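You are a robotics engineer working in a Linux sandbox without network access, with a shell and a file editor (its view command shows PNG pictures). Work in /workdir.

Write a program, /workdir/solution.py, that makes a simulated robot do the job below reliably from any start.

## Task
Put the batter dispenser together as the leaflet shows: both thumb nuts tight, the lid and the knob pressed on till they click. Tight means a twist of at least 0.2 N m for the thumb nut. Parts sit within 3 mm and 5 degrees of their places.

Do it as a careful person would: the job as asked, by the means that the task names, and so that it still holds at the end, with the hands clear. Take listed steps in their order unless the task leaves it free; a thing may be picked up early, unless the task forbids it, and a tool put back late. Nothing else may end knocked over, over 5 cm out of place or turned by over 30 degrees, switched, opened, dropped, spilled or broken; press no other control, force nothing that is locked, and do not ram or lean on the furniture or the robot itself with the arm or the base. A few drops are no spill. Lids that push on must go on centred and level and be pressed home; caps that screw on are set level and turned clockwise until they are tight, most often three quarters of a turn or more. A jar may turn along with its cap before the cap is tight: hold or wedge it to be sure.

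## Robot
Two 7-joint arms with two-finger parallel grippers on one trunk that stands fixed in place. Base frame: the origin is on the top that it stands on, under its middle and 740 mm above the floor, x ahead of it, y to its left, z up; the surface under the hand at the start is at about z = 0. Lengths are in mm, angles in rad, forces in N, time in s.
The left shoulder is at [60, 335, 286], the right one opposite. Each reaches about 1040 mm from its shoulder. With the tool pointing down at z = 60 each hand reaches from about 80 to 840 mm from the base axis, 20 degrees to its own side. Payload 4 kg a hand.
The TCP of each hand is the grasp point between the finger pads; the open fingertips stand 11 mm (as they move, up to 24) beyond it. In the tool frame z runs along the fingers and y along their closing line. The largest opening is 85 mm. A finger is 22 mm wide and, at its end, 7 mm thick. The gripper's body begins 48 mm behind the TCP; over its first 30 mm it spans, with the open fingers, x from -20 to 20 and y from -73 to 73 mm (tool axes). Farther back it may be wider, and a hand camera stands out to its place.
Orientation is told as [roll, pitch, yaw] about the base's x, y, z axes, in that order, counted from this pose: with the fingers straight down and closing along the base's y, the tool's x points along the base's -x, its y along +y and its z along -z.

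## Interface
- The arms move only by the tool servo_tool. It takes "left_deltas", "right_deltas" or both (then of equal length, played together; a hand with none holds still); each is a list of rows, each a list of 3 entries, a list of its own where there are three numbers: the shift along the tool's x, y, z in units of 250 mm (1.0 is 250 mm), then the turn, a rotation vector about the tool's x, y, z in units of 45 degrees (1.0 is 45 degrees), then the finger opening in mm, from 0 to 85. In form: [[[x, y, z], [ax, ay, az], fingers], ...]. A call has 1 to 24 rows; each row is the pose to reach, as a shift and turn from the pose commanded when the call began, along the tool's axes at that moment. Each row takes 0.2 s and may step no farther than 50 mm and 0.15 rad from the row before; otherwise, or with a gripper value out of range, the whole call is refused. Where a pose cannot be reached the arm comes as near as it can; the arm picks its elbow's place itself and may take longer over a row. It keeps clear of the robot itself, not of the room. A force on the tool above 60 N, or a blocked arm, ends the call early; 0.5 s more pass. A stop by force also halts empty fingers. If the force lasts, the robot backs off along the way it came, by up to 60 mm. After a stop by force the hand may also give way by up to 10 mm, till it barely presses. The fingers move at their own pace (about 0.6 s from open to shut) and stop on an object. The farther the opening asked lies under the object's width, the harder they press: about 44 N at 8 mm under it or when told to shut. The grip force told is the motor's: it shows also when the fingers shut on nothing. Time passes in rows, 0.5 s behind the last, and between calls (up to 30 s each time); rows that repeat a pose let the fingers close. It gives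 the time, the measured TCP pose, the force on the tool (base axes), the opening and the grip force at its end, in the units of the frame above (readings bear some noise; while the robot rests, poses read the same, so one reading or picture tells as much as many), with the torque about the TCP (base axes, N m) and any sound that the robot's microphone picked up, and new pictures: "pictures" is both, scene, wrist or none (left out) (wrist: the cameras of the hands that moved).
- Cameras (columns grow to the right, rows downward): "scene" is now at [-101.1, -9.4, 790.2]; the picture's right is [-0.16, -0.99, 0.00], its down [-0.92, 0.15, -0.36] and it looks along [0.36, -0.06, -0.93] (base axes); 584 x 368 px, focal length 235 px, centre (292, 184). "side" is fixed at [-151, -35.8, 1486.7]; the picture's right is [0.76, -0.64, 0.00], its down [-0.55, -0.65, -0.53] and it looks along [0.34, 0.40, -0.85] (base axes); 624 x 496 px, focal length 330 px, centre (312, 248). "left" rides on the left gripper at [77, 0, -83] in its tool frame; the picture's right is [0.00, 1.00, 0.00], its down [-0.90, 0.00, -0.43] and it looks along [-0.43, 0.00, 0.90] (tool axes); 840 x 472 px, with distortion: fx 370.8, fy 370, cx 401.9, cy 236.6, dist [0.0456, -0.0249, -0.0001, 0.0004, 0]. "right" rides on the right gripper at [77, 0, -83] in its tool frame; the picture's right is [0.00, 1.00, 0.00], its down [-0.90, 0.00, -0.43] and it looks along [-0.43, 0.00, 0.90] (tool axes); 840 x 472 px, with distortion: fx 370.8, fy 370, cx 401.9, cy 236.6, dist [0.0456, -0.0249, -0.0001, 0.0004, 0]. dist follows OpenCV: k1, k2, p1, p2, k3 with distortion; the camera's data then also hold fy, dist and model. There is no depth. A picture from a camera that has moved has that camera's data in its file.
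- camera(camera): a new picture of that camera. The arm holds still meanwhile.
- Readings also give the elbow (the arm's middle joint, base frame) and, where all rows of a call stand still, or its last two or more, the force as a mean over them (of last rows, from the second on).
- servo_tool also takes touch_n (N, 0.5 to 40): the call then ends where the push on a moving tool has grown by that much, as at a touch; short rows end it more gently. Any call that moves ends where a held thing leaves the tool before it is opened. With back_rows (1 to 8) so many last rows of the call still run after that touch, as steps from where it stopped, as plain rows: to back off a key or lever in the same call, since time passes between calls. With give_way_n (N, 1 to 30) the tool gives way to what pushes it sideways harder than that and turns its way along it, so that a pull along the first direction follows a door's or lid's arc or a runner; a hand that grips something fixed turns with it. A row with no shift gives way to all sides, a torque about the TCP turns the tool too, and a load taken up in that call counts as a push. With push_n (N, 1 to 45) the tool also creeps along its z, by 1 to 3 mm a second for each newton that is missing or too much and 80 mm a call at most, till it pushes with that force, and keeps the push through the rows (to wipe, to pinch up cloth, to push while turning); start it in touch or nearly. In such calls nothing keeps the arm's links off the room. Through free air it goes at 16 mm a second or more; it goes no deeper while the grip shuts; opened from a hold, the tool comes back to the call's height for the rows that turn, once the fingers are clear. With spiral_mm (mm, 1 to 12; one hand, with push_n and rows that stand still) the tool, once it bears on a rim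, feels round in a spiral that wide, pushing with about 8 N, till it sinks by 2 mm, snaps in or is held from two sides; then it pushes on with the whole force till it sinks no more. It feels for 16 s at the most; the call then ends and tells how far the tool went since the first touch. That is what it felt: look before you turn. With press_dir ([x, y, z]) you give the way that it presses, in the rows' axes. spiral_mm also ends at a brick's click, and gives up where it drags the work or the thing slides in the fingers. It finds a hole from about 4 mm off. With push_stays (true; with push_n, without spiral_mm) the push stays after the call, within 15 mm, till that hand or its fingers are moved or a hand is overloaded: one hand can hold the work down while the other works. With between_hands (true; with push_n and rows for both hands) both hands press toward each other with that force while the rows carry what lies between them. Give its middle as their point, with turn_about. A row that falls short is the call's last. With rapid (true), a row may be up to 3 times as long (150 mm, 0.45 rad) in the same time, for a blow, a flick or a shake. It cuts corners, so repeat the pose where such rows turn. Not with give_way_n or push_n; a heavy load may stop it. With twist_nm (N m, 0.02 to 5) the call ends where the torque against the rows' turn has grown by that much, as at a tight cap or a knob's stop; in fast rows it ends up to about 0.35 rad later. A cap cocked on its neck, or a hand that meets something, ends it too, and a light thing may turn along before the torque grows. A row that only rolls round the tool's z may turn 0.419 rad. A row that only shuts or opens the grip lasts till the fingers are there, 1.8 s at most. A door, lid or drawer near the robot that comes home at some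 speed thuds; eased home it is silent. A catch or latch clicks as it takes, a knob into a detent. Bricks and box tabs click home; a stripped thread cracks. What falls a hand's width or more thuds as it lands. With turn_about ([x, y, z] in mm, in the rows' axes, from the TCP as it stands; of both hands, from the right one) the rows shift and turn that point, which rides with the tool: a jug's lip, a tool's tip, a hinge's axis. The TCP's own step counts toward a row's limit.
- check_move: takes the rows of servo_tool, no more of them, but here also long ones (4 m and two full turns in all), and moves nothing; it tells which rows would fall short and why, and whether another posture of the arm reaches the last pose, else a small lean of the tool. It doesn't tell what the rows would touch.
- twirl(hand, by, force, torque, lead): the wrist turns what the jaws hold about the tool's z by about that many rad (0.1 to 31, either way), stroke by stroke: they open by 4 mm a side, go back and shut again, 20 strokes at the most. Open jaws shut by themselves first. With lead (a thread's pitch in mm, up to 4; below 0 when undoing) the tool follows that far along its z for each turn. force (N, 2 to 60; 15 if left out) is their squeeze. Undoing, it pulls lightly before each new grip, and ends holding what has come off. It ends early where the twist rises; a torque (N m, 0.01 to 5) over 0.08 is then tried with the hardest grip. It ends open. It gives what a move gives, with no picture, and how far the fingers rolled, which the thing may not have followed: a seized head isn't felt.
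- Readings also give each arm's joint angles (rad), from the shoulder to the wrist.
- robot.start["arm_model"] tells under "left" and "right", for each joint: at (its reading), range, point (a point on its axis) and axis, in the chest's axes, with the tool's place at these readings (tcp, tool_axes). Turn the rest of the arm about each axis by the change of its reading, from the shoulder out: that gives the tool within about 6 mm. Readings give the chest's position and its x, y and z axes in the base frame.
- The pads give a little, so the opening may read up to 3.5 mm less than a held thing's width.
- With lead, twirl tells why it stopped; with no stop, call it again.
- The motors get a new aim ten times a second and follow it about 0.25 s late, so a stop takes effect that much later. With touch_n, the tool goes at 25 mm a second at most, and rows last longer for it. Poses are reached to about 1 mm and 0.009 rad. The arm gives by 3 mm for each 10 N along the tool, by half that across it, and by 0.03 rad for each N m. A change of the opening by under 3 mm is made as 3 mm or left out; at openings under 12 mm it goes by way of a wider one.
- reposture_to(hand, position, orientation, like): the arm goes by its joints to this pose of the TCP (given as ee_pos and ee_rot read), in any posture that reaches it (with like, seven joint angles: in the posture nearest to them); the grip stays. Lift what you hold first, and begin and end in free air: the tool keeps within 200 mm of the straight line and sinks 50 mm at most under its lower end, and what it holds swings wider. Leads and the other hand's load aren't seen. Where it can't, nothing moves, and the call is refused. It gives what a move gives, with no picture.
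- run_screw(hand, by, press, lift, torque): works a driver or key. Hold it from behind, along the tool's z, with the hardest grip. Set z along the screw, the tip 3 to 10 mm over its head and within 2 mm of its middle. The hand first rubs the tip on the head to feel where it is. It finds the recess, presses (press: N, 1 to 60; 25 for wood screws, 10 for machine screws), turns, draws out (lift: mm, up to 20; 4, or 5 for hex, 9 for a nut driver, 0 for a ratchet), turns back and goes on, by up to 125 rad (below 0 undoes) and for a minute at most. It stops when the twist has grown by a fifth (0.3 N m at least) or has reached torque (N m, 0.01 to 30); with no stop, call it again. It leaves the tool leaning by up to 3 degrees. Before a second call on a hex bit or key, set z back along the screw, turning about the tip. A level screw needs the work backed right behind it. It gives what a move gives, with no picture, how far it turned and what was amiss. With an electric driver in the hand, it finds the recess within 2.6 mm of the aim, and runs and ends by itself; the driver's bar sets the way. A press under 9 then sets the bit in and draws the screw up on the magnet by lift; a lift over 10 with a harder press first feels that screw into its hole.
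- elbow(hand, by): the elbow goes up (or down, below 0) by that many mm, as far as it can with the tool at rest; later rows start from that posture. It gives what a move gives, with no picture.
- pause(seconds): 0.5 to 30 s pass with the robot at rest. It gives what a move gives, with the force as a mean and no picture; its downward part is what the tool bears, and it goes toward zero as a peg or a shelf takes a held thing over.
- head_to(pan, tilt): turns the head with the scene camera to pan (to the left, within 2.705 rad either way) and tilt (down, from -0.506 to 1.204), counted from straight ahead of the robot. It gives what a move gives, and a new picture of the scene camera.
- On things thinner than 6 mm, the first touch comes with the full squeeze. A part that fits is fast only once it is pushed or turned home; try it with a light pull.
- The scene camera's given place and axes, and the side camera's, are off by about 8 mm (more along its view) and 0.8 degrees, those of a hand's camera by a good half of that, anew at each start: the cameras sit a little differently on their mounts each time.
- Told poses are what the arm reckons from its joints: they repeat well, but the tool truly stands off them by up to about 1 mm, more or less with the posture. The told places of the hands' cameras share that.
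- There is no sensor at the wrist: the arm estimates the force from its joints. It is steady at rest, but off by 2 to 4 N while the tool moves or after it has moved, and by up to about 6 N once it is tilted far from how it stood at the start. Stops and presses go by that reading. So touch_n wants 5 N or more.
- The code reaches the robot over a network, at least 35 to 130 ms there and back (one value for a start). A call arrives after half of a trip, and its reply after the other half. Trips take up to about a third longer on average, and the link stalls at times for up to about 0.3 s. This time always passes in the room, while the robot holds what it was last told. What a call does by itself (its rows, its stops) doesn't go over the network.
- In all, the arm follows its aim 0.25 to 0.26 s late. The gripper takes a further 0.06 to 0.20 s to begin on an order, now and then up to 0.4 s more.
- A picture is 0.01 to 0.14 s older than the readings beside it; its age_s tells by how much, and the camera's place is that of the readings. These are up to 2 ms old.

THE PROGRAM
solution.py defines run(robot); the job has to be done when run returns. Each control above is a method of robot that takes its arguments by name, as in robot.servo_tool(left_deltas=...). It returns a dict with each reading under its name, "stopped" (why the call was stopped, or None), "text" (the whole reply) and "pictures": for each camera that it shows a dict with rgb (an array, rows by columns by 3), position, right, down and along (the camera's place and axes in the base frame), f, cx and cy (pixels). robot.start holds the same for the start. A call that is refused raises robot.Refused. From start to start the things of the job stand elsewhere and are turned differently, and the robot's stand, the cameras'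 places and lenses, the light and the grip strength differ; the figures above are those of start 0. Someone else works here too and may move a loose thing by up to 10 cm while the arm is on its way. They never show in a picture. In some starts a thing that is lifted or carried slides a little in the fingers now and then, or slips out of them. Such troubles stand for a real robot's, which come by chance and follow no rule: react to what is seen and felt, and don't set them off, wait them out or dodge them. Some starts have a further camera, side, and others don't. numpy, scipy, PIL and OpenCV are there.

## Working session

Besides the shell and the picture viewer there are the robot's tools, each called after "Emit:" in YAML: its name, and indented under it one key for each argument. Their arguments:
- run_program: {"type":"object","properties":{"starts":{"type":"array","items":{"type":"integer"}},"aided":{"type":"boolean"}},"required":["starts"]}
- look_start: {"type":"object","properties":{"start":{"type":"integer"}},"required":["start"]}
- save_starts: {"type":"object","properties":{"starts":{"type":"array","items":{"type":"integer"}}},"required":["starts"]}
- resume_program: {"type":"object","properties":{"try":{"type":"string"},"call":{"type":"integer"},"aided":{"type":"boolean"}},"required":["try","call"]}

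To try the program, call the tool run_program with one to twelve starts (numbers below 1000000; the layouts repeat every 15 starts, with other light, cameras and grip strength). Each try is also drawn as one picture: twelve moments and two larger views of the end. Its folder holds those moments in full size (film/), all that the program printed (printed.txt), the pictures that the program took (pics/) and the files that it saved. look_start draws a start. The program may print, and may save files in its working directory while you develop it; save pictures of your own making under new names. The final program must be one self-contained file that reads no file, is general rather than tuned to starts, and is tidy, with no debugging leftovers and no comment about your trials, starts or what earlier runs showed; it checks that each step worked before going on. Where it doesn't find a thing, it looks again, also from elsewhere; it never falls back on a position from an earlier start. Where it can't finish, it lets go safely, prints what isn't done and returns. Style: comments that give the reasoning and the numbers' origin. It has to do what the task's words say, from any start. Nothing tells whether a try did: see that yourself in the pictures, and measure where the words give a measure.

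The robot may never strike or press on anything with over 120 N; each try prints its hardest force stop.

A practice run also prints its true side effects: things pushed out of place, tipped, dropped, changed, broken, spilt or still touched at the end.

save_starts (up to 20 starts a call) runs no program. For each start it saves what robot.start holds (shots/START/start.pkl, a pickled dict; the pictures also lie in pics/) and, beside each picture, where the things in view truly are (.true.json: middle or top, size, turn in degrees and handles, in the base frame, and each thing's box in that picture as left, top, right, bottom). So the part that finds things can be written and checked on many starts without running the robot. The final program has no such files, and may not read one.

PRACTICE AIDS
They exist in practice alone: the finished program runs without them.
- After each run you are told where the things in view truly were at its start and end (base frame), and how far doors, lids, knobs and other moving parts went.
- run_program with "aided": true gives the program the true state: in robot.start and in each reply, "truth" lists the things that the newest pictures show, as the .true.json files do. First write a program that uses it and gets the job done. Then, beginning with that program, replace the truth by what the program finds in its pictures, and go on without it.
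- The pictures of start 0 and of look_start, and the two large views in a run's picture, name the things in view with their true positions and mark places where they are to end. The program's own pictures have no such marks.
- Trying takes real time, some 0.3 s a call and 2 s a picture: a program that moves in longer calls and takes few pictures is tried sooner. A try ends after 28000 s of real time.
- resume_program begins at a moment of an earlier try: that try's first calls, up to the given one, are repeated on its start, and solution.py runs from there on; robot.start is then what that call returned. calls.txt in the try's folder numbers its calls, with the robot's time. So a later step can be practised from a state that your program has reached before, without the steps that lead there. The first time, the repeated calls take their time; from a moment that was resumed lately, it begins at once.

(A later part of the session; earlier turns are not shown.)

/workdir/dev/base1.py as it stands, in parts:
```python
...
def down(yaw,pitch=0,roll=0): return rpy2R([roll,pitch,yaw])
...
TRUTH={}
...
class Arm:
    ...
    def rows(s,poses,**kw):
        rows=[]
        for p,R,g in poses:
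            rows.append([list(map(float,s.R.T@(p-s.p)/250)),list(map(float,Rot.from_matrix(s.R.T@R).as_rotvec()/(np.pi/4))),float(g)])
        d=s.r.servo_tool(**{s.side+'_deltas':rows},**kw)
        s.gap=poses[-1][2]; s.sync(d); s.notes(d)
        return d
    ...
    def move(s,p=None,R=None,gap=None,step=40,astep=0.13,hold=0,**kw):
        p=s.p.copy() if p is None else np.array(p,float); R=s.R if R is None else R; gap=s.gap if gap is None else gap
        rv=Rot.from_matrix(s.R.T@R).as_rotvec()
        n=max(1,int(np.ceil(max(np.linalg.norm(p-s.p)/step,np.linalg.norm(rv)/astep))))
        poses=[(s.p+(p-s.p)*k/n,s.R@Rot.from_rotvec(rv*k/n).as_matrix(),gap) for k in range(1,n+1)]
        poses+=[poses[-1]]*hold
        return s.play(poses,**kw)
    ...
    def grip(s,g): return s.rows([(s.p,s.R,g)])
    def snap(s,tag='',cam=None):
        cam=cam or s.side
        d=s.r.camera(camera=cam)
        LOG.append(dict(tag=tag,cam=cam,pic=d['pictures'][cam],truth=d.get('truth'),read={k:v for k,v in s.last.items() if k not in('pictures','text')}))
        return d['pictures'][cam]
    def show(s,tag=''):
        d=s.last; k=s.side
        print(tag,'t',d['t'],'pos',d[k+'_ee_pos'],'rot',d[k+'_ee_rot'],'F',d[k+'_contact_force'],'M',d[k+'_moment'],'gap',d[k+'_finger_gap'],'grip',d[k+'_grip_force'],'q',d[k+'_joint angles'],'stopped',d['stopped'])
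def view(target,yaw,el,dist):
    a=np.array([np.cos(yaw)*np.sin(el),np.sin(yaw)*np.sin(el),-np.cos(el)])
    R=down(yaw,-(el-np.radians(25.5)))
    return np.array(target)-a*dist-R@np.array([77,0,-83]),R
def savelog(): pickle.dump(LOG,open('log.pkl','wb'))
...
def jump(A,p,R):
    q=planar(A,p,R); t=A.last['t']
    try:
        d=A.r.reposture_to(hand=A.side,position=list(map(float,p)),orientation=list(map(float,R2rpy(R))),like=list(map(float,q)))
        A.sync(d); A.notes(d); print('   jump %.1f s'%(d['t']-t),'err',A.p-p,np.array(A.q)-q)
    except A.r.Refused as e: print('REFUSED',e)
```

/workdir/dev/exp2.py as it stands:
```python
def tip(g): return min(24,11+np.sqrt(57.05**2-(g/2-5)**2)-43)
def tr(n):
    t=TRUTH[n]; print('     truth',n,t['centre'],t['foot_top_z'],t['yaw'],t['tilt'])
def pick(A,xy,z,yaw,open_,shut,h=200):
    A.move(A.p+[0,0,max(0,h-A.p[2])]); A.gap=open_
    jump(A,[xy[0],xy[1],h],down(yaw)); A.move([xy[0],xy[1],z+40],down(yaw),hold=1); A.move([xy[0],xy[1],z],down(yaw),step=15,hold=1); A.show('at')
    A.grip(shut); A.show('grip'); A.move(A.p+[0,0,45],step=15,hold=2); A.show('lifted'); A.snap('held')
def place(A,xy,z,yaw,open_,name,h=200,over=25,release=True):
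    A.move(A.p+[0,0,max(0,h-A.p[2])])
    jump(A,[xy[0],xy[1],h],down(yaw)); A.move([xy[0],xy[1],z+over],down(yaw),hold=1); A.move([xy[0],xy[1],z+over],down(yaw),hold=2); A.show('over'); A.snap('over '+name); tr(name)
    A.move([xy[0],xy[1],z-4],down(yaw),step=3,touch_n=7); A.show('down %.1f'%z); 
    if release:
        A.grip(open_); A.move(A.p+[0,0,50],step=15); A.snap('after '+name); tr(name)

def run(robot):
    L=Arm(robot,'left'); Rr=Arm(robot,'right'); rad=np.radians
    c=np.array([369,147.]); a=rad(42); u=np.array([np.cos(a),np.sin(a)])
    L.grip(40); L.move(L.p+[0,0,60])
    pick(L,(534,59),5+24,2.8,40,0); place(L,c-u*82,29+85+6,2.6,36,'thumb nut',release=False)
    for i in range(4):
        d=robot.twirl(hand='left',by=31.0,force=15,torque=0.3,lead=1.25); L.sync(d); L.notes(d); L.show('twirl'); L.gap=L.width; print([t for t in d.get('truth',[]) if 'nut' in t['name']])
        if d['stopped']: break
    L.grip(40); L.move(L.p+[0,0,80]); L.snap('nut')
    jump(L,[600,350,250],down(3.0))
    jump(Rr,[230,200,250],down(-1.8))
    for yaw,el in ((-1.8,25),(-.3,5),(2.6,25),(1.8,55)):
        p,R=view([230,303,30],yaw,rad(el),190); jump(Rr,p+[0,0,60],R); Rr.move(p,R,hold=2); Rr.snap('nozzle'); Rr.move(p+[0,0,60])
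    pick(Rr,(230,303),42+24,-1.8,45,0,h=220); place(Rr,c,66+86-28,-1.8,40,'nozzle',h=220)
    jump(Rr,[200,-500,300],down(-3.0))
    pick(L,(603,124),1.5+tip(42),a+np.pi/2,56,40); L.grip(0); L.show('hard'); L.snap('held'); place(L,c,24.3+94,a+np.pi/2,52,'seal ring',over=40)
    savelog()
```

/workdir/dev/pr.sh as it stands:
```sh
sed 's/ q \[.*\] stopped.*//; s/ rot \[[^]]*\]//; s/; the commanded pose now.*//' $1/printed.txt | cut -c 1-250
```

```bash
cd /workdir; python3 - <<'E'
import pickle,cv2,numpy as np
L=pickle.load(open('runs/007_start0/log.pkl','rb'))
print([e['tag'] for e in L])
ims=[]
for e in L:
    i=np.ascontiguousarray(e['pic']['rgb'][::-1,::-1,::-1][20:400,200:680]); i=np.clip(i*1.3,0,255).astype(np.uint8); cv2.putText(i,e['tag'],(5,370),0,.7,(0,255,255),2); ims.append(i)
ims=ims[:2]+ims[3:13]
cv2.imwrite('/tmp/a.png',np.vstack([np.hstack(ims[r:r+4]) for r in range(0,12,4)]))
E
```

```text
['held', 'over thumb nut', 'nut', 'nozzle', 'nozzle', 'nozzle', 'nozzle', 'held', 'over nozzle', 'after nozzle', 'held', 'held', 'over seal ring', 'after seal ring']
```

View /tmp/a.png

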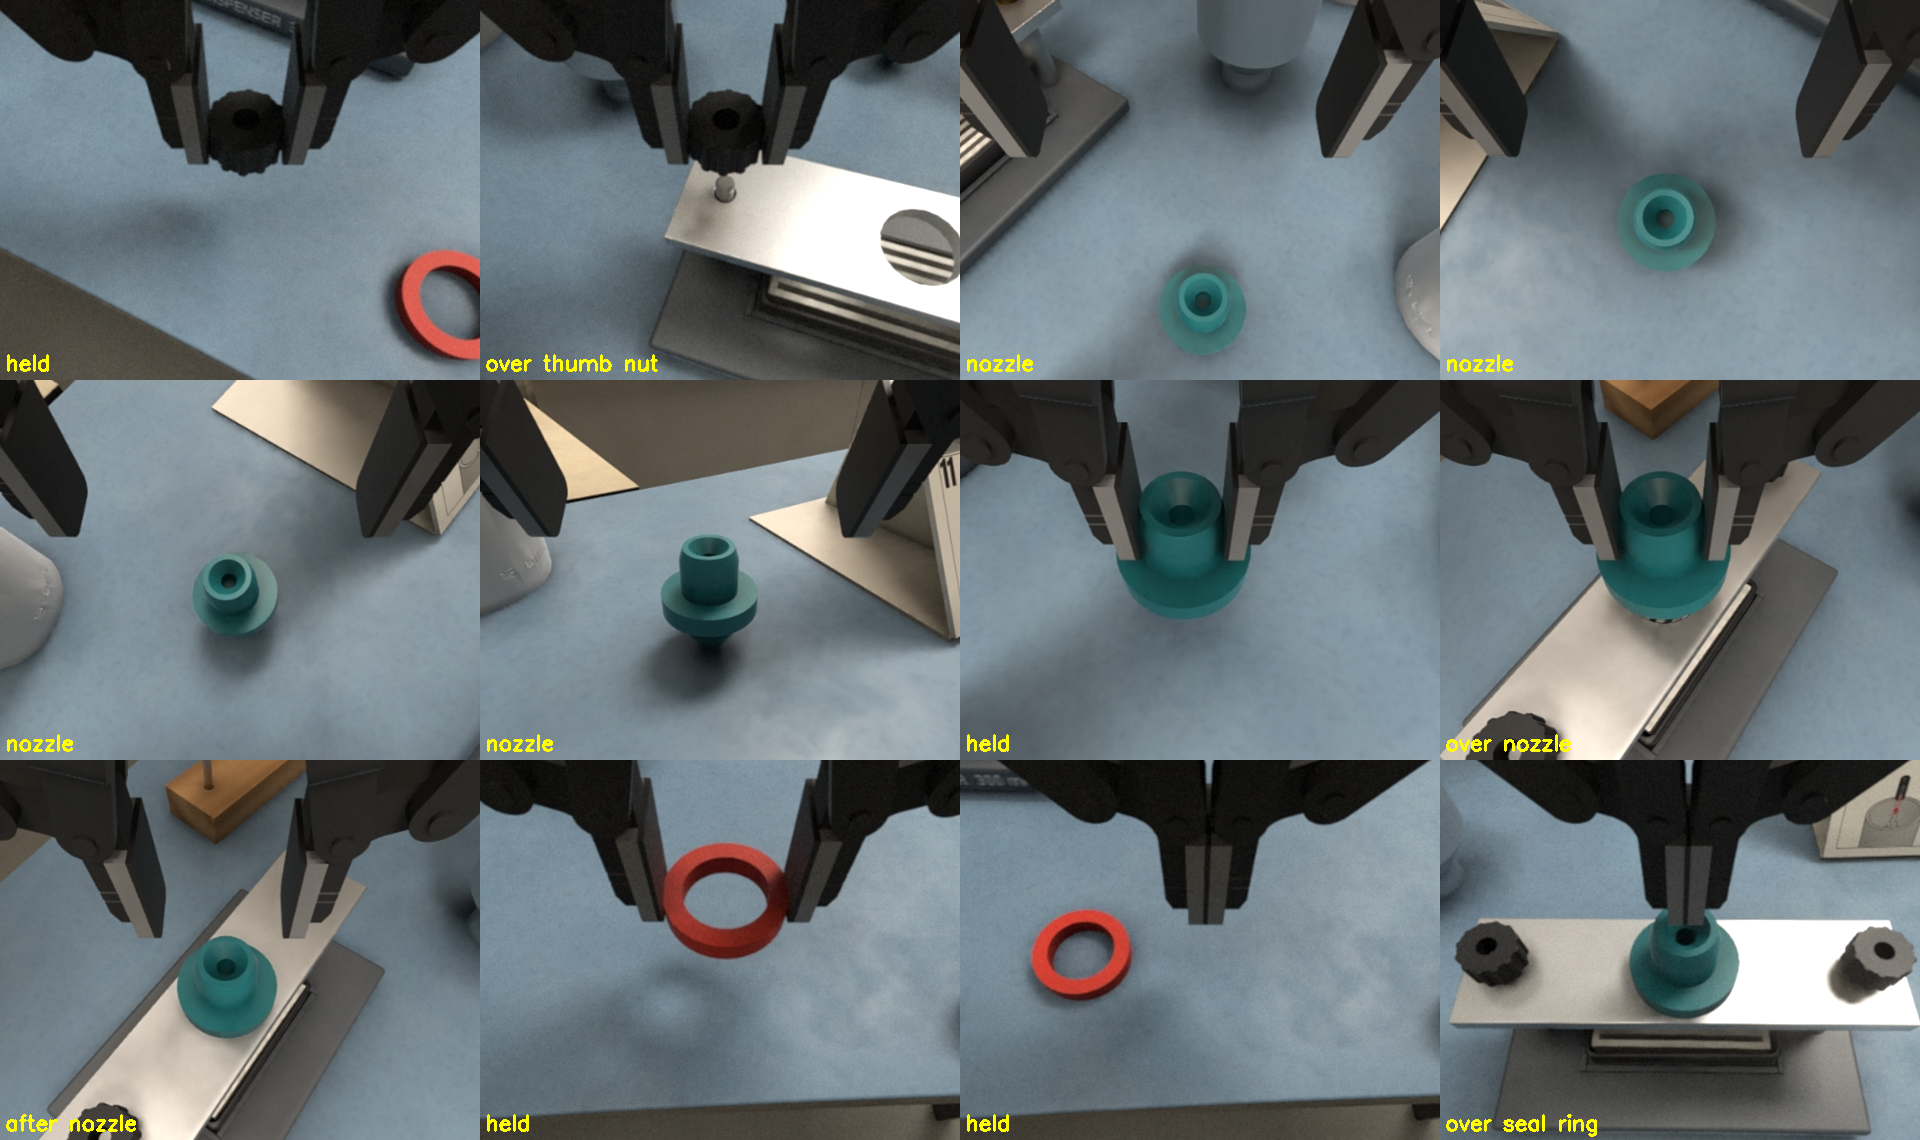

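```bash
cd /workdir; tail -24 runs/007_start0/calls.txt | tr '\n' ';'; python3 - <<'E'
s=open('/workdir/dev/exp2.py').read()
s=s[:s.index('def run')]
s+='''
def run(robot):
    L=Arm(robot,'left'); Rr=Arm(robot,'right'); rad=np.radians
    c=np.array([369,146.]); a=rad(42); u=np.array([np.cos(a),np.sin(a)])
    L.snap('x')
    pick(L,(603,124),1.5+tip(42),a+np.pi/2,56,39.5);  place(L,c,24.3+96,a+np.pi/2,52,'seal ring',over=40)
    y=2.6; e=np.array([-np.sin(y),np.cos(y)])*-41.6
    pick(L,np.array([143,106])+e,80+24,y,24,0,h=260); place(L,c+e,104+104,y,20,'hopper',h=280,over=30)
    pick(L,(234,-229),12+24,1.5,36,0,h=280); place(L,c,36+154,2.3,26,'strainer',h=280,over=65)
    pick(L,(340,-74),120+24,1.8,30,0,h=280); place(L,c,144+109,2.3,20,'valve rod',h=360,over=90)
    L.move(L.p+[0,0,30])
    pick(L,(212,-76),14+24,1.8,30,11,h=320); place(L,c,38+195,2.3,24,'spring',h=320,over=70)
    pick(L,(80,-95),14+24,-2.5,44,0,h=320); place(L,c,38+197,2.3,40,'hopper lid',h=320,over=70,release=False)
    d=L.rows([(L.p,L.R,0)]*12,push_n=25); L.show('push'); tr('hopper lid')
    L.grip(44); L.move(L.p+[0,0,70]); L.snap('lid'); tr('hopper lid'); tr('valve rod')
    pick(L,(704,186),12+24,2.5,44,0,h=250); L.move(L.p+[0,0,150]); jump(L,[500,150,320],down(2.4)); place(L,c,36+237,2.3,40,'lift knob',h=320,over=35,release=False)
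    d=L.rows([(L.p,L.R,0)]*12,push_n=25); L.show('push'); tr('lift knob')
    L.grip(44); L.move(L.p+[0,0,70]); L.snap('knob')
    for yaw,el in ((2.3,45),(-2,45)):
        p,R=view([369,146,170],yaw,rad(el),300); jump(L,p,R); L.snap('end')
    for n in TRUTH: tr(n)
    savelog()
'''
open('/workdir/dev/exp3.py','w').write(s)
E
cat dev/base1.py dev/exp3.py > solution.py
```

```text
120 552.6 s camera;121 555.4 s servo_tool;122 556.4 s servo_tool;123 557.8 s servo_tool;124 557.9 s camera;125 563.5 s reposture_to;126 564.3 s servo_tool;127 566.3 s reposture_to;128 567.9 s servo_tool;129 569.3 s servo_tool;130 570.3 s servo_tool;131 571.9 s servo_tool;132 572.0 s camera;133 573.4 s servo_tool;134 573.6 s camera;135 575.0 s servo_tool;136 577.8 s reposture_to;137 579.0 s servo_tool;138 580.2 s servo_tool;139 580.4 s camera;140 582.4 s servo_tool;141 583.6 s servo_tool;142 585.0 s servo_tool;143 585.2 s camera;
```

Emit:
resume_program:
  try: "runs/007_start0"
  call: 125
  aided: true

```text
start 0: the program ran to its end; ended at 750 s after 124 calls; force stops 0; side effects: none; picture: runs/008_start0/film.png
truly, at the start (base frame, mm): dispenser stand middle [369.0, 147.0, 48.0], turned 42.0 degrees; drip tray middle [727.0, 371.0, 9.0], turned -114.0 degrees; drip grid middle [605.0, 223.0, 14.0], turned 43.0 degrees; bridge plate middle [529.0, 349.0, 18.0], turned 45.0 degrees; nozzle middle [230.0, 303.0, 30.0], turned 110.0 degrees; seal ring middle [603.0, 124.0, 4.0], turned -65.0 degrees; hopper middle [143.0, 106.0, 50.0], turned -136.0 degrees; strainer middle [234.0, -229.0, 14.0], turned 128.0 degrees; valve rod middle [340.0, -74.0, 72.0], turned 35.0 degrees; thumb nut middle [555.0, 273.0, 9.0], turned 77.0 degrees; thumb nut middle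 [534.0, 59.0, 9.0], turned 36.0 degrees; hopper lid middle [80.0, -95.0, 17.0], turned 161.0 degrees; lift knob middle [704.0, 186.0, 14.0], turned 11.0 degrees; leaflet middle [442.0, 547.0, 133.0], turned 44.0 degrees; drying block middle [303.0, -100.0, 15.0], turned 35.0 degrees; wooden rest middle [529.0, 349.0, 7.0], turned 45.0 degrees
truly, at the end (base frame, mm): dispenser stand middle [369.0, 147.0, 48.0], turned 42.0 degrees; drip tray middle [369.0, 147.0, 25.0], turned -138.0 degrees; drip grid middle [368.0, 147.0, 34.0], turned 41.0 degrees; bridge plate middle [369.0, 147.0, 82.0], turned 42.0 degrees; nozzle middle [370.0, 146.0, 90.0], turned 109.0 degrees; seal ring middle [370.0, 146.0, 100.0], turned -66.0 degrees; hopper middle [371.0, 146.0, 154.0], turned -140.0 degrees; strainer middle [372.0, 148.0, 172.0], turned 161.0 degrees; valve rod middle [327.0, 315.0, 8.0], turned -169.0 degrees; spring middle [363.0, 129.0, 185.0], turned -24.0 degrees; thumb nut middle [430.0, 201.0, 95.0], turned 55.0 degrees; thumb nut middle [308.0, 92.0, 95.0], turned 26.0 degrees; hopper lid middle [190.0, -46.0, 17.0], turned 112.0 degrees; lift knob middle [351.0, 157.0, 183.0], turned 71.0 degrees; wooden rest middle [530.0, 349.0, 7.0], turned 45.0 degrees; leaflet middle [442.0, 547.0, 133.0], turned 44.0 degrees
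1 q [0.213, 1.1, -0.009, 0.902, 0.007, 1.141, 0.421] stopped None
grip t 722.0 pos [704.3, 186.6, 36.6] rot [-0.005, -0.003, 2.499] F [0.6, 0.8, 1.5] M [-0.13, -0.06, 0.09] gap 27.3 grip 43.6 q [0.218, 1.098, -0.003, 0.902, 0.012, 1.141, 0.415] stopped None
lifted t 723.6 pos [704.8, 186.6, 81.4] rot [-0.005, -0.003, 2.499] F [-1.5, 1.1, -0.7] M [-0.07, -0.35, -0.08] gap 27.3 grip 43.6 q [0.218, 1.049, -0.005, 0.862, 0.012, 1.232, 0.417] stopped None
   jump 2.7 s err [-0.2  0.  -0.3] [-0.03  0.   -0.04 -0.    0.01  0.   -0.01]
   jump 1.7 s err [-0.3 -0.1 -0.1] [-0.04  0.   -0.04 -0.    0.   -0.    0.  ]
over t 732.9 pos [369.2, 145.9, 307.7] rot [0.002, 0.0, 2.305] F [0.7, 2.6, 2.0] M [-0.35, 0.03, 0.26] gap 26.8 grip 43.8 q [0.497, 0.138, -0.04, 1.707, 0.003, 1.297, 0.297] stopped None
     truth lift knob [369.0, 146.0, 286.0] [272.0, 300.0] -3.0 0
down 273.0 t 736.2 pos [369.4, 146.0, 269.1] rot [-0.005, 0.0, 2.3] F [0.0, 2.0, 3.3] M [-0.23, -0.12, 0.1] gap 26.8 grip 43.5 q [0.499, 0.168, -0.045, 1.801, 0.014, 1.171, 0.291] stopped None
push t 739.2 pos [370.6, 146.1, 223.5] rot [-0.012, 0.005, 2.302] F [-3.6, 1.9, 23.5] M [0.24, -0.21, 0.16] gap 26.8 grip 43.9 q [0.499, 0.216, -0.049, 1.902, 0.024, 1.014, 0.279] stopped None
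     truth lift knob [370.0, 147.0, 201.0] [187.0, 216.0] -3.0 1
   jump 3.1 s err [-0.02 -0.4   0.1 ] [-0.   -0.   -0.    0.    0.07  0.33  0.01]
   jump 4.8 s err [ 0.16 -0.4   0.4 ] [-0.15  0.01 -0.18 -0.   -0.27  0.15  0.01]
     truth dispenser stand [369.0, 147.0, 48.0] [0.0, 95.0] 42.0 0
     truth drip tray [369.0, 147.0, 25.0] [16.0, 34.0] -138.0 0
     truth drip grid [368.0, 147.0, 34.0] [20.0, 48.0] 41.0 0
     truth bridge plate [369.0, 147.0, 82.0] [78.0, 86.0] 42.0 0
     truth nozzle [370.0, 146.0, 90.0] [60.0, 120.0] 109.0 0
     truth seal ring [370.0, 146.0, 100.0] [96.0, 104.0] -66.0 0
     truth hopper [371.0, 146.0, 154.0] [104.0, 204.0] -140.0 0
     truth strainer [372.0, 148.0, 172.0] [128.0, 216.0] 161.0 39
     truth valve rod [327.0, 315.0, 8.0] [-5.0, 20.0] -169.0 89
     truth thumb nut [308.0, 92.0, 95.0] [86.0, 104.0] 26.0 0
     truth hopper lid [190.0, -46.0, 17.0] [0.0, 33.0] 112.0 0
     truth lift knob [351.0, 157.0, 183.0] [160.0, 206.0] 71.0 57
     truth wooden rest [530.0, 349.0, 7.0] [0.0, 14.0] 45.0 0
     truth leaflet [442.0, 547.0, 133.0] [0.0, 265.0] 44.0 0
     truth spring [363.0, 129.0, 185.0] [169.0, 202.0] -24.0 52
     truth drying block [303.0, -99.0, 15.0] [0.0, 30.0] 36.0 0
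```

```bash
cd /workdir; sh dev/pr.sh runs/008* | grep -v '^   jump\|^at '; python3 - <<'E'
import pickle,cv2,numpy as np
L=pickle.load(open('runs/008_start0/log.pkl','rb'))
ims=[]
for e in L:
    if e['tag'] in('held','x'): continue
    i=np.ascontiguousarray(e['pic']['rgb'][::-1,::-1,::-1][20:400,200:680]); i=np.clip(i*1.3,0,255).astype(np.uint8); cv2.putText(i,e['tag'],(5,370),0,.7,(0,255,255),2); ims.append(i)
while len(ims)%4: ims.append(ims[0]*0)
cv2.imwrite('/tmp/a.png',np.vstack([np.hstack(ims[r:r+4]) for r in range(0,len(ims),4)]))
E
```

```text
grip t 568.3 pos [603.5, 124.2, 23.8] F [-0.6, -0.1, 1.5] M [-0.02, -0.22, 0.12] gap 40.5 grip 1.6
lifted t 569.9 pos [603.5, 124.2, 69.1] F [-1.0, 0.9, 1.1] M [-0.14, -0.18, -0.07] gap 40.5 grip 0.4
over t 576.5 pos [369.2, 145.6, 160.5] F [-0.1, -0.3, 1.7] M [0.13, -0.07, 0.08] gap 40.5 grip 1.1
     truth seal ring [369.0, 145.0, 138.0] [134.0, 142.0] -64.0 0
   NOTE stopped in row 11 (left hand): the force on the tool changed by as much as was asked
down 120.3 t 579.5 pos [368.8, 145.8, 132.9] F [-0.2, 0.1, 3.2] M [0.03, -0.33, 0.16] gap 41.1 grip 6.4
     truth seal ring [369.0, 146.0, 113.0] [102.0, 123.0] -62.0 16
grip t 590.4 pos [164.0, 141.6, 104.3] F [-1.8, 1.7, 2.1] M [-0.29, -0.45, 0.21] gap 5.3 grip 42.1
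lifted t 592.2 pos [164.1, 141.4, 149.3] F [0.2, 2.3, -1.5] M [-0.17, -0.06, 0.08] gap 5.3 grip 41.4
over t 598.8 pos [390.5, 181.7, 237.9] F [-0.4, 0.5, -0.1] M [0.04, -0.16, 0.1] gap 5.3 grip 42.1
     truth hopper [368.0, 147.0, 183.0] [133.0, 234.0] -139.0 1
   NOTE stopped in row 12 (left hand): the force on the tool changed by as much as was asked
down 208.0 t 602.1 pos [391.0, 181.8, 208.8] F [-1.0, 0.0, -0.5] M [0.06, -0.3, 0.08] gap 5.3 grip 42.1
     truth hopper [370.0, 147.0, 154.0] [104.0, 204.0] -138.0 0
grip t 613.1 pos [234.2, -229.0, 36.3] F [-2.6, 0.4, 1.3] M [-0.02, -0.46, 0.11] gap 18.7 grip 43.6
lifted t 614.7 pos [233.7, -228.7, 81.5] F [-0.1, 0.7, 1.2] M [-0.04, -0.07, -0.08] gap 18.7 grip 44.3
over t 622.5 pos [369.2, 146.8, 255.0] F [-0.5, 0.1, 1.9] M [-0.07, -0.11, 0.15] gap 18.7 grip 44.1
     truth strainer [369.0, 147.0, 233.0] [219.0, 247.0] 174.0 0
   NOTE stopped in row 9 (left hand): the force on the tool changed by as much as was asked
down 190.0 t 625.0 pos [370.0, 145.2, 239.6] F [0.7, -0.4, 2.1] M [0.0, 0.03, 0.13] gap 18.7 grip 44.0
     truth strainer [371.0, 148.0, 173.0] [126.0, 219.0] 165.0 44
grip t 635.1 pos [340.3, -74.5, 144.3] F [1.6, 0.2, 2.3] M [0.02, 0.07, 0.1] gap 7.3 grip 43.2
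lifted t 636.8 pos [339.9, -74.4, 189.5] F [-0.9, 0.2, -1.1] M [-0.02, -0.32, 0.0] gap 7.3 grip 43.2
over t 643.5 pos [369.4, 146.3, 343.2] F [-1.2, 0.4, 1.3] M [0.03, -0.35, 0.11] gap 7.3 grip 43.3
     truth valve rod [368.0, 147.0, 271.0] [199.0, 343.0] 63.0 0
   NOTE stopped in row 11 (left hand): the force on the tool changed by as much as was asked
down 253.0 t 646.4 pos [368.6, 144.9, 319.6] F [-1.5, -1.0, 3.3] M [-0.12, -0.1, 0.12] gap 7.3 grip 43.4
   NOTE heard: thud
     truth valve rod [336.0, 317.0, 9.0] [-1.0, 19.0] -169.0 90
grip t 657.8 pos [211.4, -76.3, 38.2] F [1.0, 0.1, 0.9] M [0.04, 0.01, 0.08] gap 14.7 grip 16.8
lifted t 659.5 pos [211.4, -76.5, 83.4] F [-1.5, 0.5, 1.0] M [-0.08, -0.24, 0.04] gap 14.7 grip 16.4
over t 666.0 pos [368.3, 145.5, 303.4] F [-0.2, 0.1, 1.4] M [0.0, -0.13, 0.12] gap 14.7 grip 17.2
     truth spring [368.0, 146.0, 281.0] [265.0, 297.0] 6.0 0
down 233.0 t 672.4 pos [368.2, 146.1, 228.8] F [-0.5, 1.0, 2.8] M [-0.26, -0.16, 0.18] gap 14.7 grip 16.6
     truth spring [367.0, 136.0, 192.0] [174.0, 209.0] -4.0 39
grip t 688.6 pos [80.5, -95.1, 37.5] F [-0.3, 1.0, 1.1] M [-0.08, -0.08, 0.21] gap 29.7 grip 44.0
lifted t 690.2 pos [80.5, -95.3, 82.9] F [-0.1, 0.5, 0.1] M [-0.1, -0.08, 0.07] gap 29.7 grip 44.0
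   NOTE heard: thud
   NOTE stopped (left hand): the held thing left the tool; the commanded pose is now the measured one
over t 699.4 pos [369.0, 146.1, 305.0] F [-2.3, -0.2, 0.7] M [-0.03, -0.62, 0.04] gap 0.0 grip 34.7
     truth hopper lid [190.0, -46.0, 17.0] [0.0, 33.0] 112.0 0
down 235.0 t 705.8 pos [368.3, 146.3, 231.0] F [-2.1, 0.9, 1.8] M [-0.1, -0.34, 0.19] gap 0.0 grip 35.0
push t 708.8 pos [369.3, 144.7, 209.1] F [-5.6, 1.7, 23.4] M [0.02, -0.11, 0.24] gap 0.0 grip 35.3
     truth hopper lid [190.0, -46.0, 17.0] [0.0, 33.0] 112.0 0
     truth hopper lid [190.0, -46.0, 17.0] [0.0, 33.0] 112.0 0
     truth valve rod [327.0, 315.0, 8.0] [-5.0, 20.0] -169.0 89
grip t 722.0 pos [704.3, 186.6, 36.6] F [0.6, 0.8, 1.5] M [-0.13, -0.06, 0.09] gap 27.3 grip 43.6
lifted t 723.6 pos [704.8, 186.6, 81.4] F [-1.5, 1.1, -0.7] M [-0.07, -0.35, -0.08] gap 27.3 grip 43.6
over t 732.9 pos [369.2, 145.9, 307.7] F [0.7, 2.6, 2.0] M [-0.35, 0.03, 0.26] gap 26.8 grip 43.8
     truth lift knob [369.0, 146.0, 286.0] [272.0, 300.0] -3.0 0
down 273.0 t 736.2 pos [369.4, 146.0, 269.1] F [0.0, 2.0, 3.3] M [-0.23, -0.12, 0.1] gap 26.8 grip 43.5
push t 739.2 pos [370.6, 146.1, 223.5] F [-3.6, 1.9, 23.5] M [0.24, -0.21, 0.16] gap 26.8 grip 43.9
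     truth lift knob [370.0, 147.0, 201.0] [187.0, 216.0] -3.0 1
     truth dispenser stand [369.0, 147.0, 48.0] [0.0, 95.0] 42.0 0
     truth drip tray [369.0, 147.0, 25.0] [16.0, 34.0] -138.0 0
     truth drip grid [368.0, 147.0, 34.0] [20.0, 48.0] 41.0 0
     truth bridge plate [369.0, 147.0, 82.0] [78.0, 86.0] 42.0 0
     truth nozzle [370.0, 146.0, 90.0] [60.0, 120.0] 109.0 0
     truth seal ring [370.0, 146.0, 100.0] [96.0, 104.0] -66.0 0
     truth hopper [371.0, 146.0, 154.0] [104.0, 204.0] -140.0 0
     truth strainer [372.0, 148.0, 172.0] [128.0, 216.0] 161.0 39
     truth valve rod [327.0, 315.0, 8.0] [-5.0, 20.0] -169.0 89
     truth thumb nut [308.0, 92.0, 95.0] [86.0, 104.0] 26.0 0
     truth hopper lid [190.0, -46.0, 17.0] [0.0, 33.0] 112.0 0
     truth lift knob [351.0, 157.0, 183.0] [160.0, 206.0] 71.0 57
     truth wooden rest [530.0, 349.0, 7.0] [0.0, 14.0] 45.0 0
     truth leaflet [442.0, 547.0, 133.0] [0.0, 265.0] 44.0 0
     truth spring [363.0, 129.0, 185.0] [169.0, 202.0] -24.0 52
     truth drying block [303.0, -99.0, 15.0] [0.0, 30.0] 36.0 0
```

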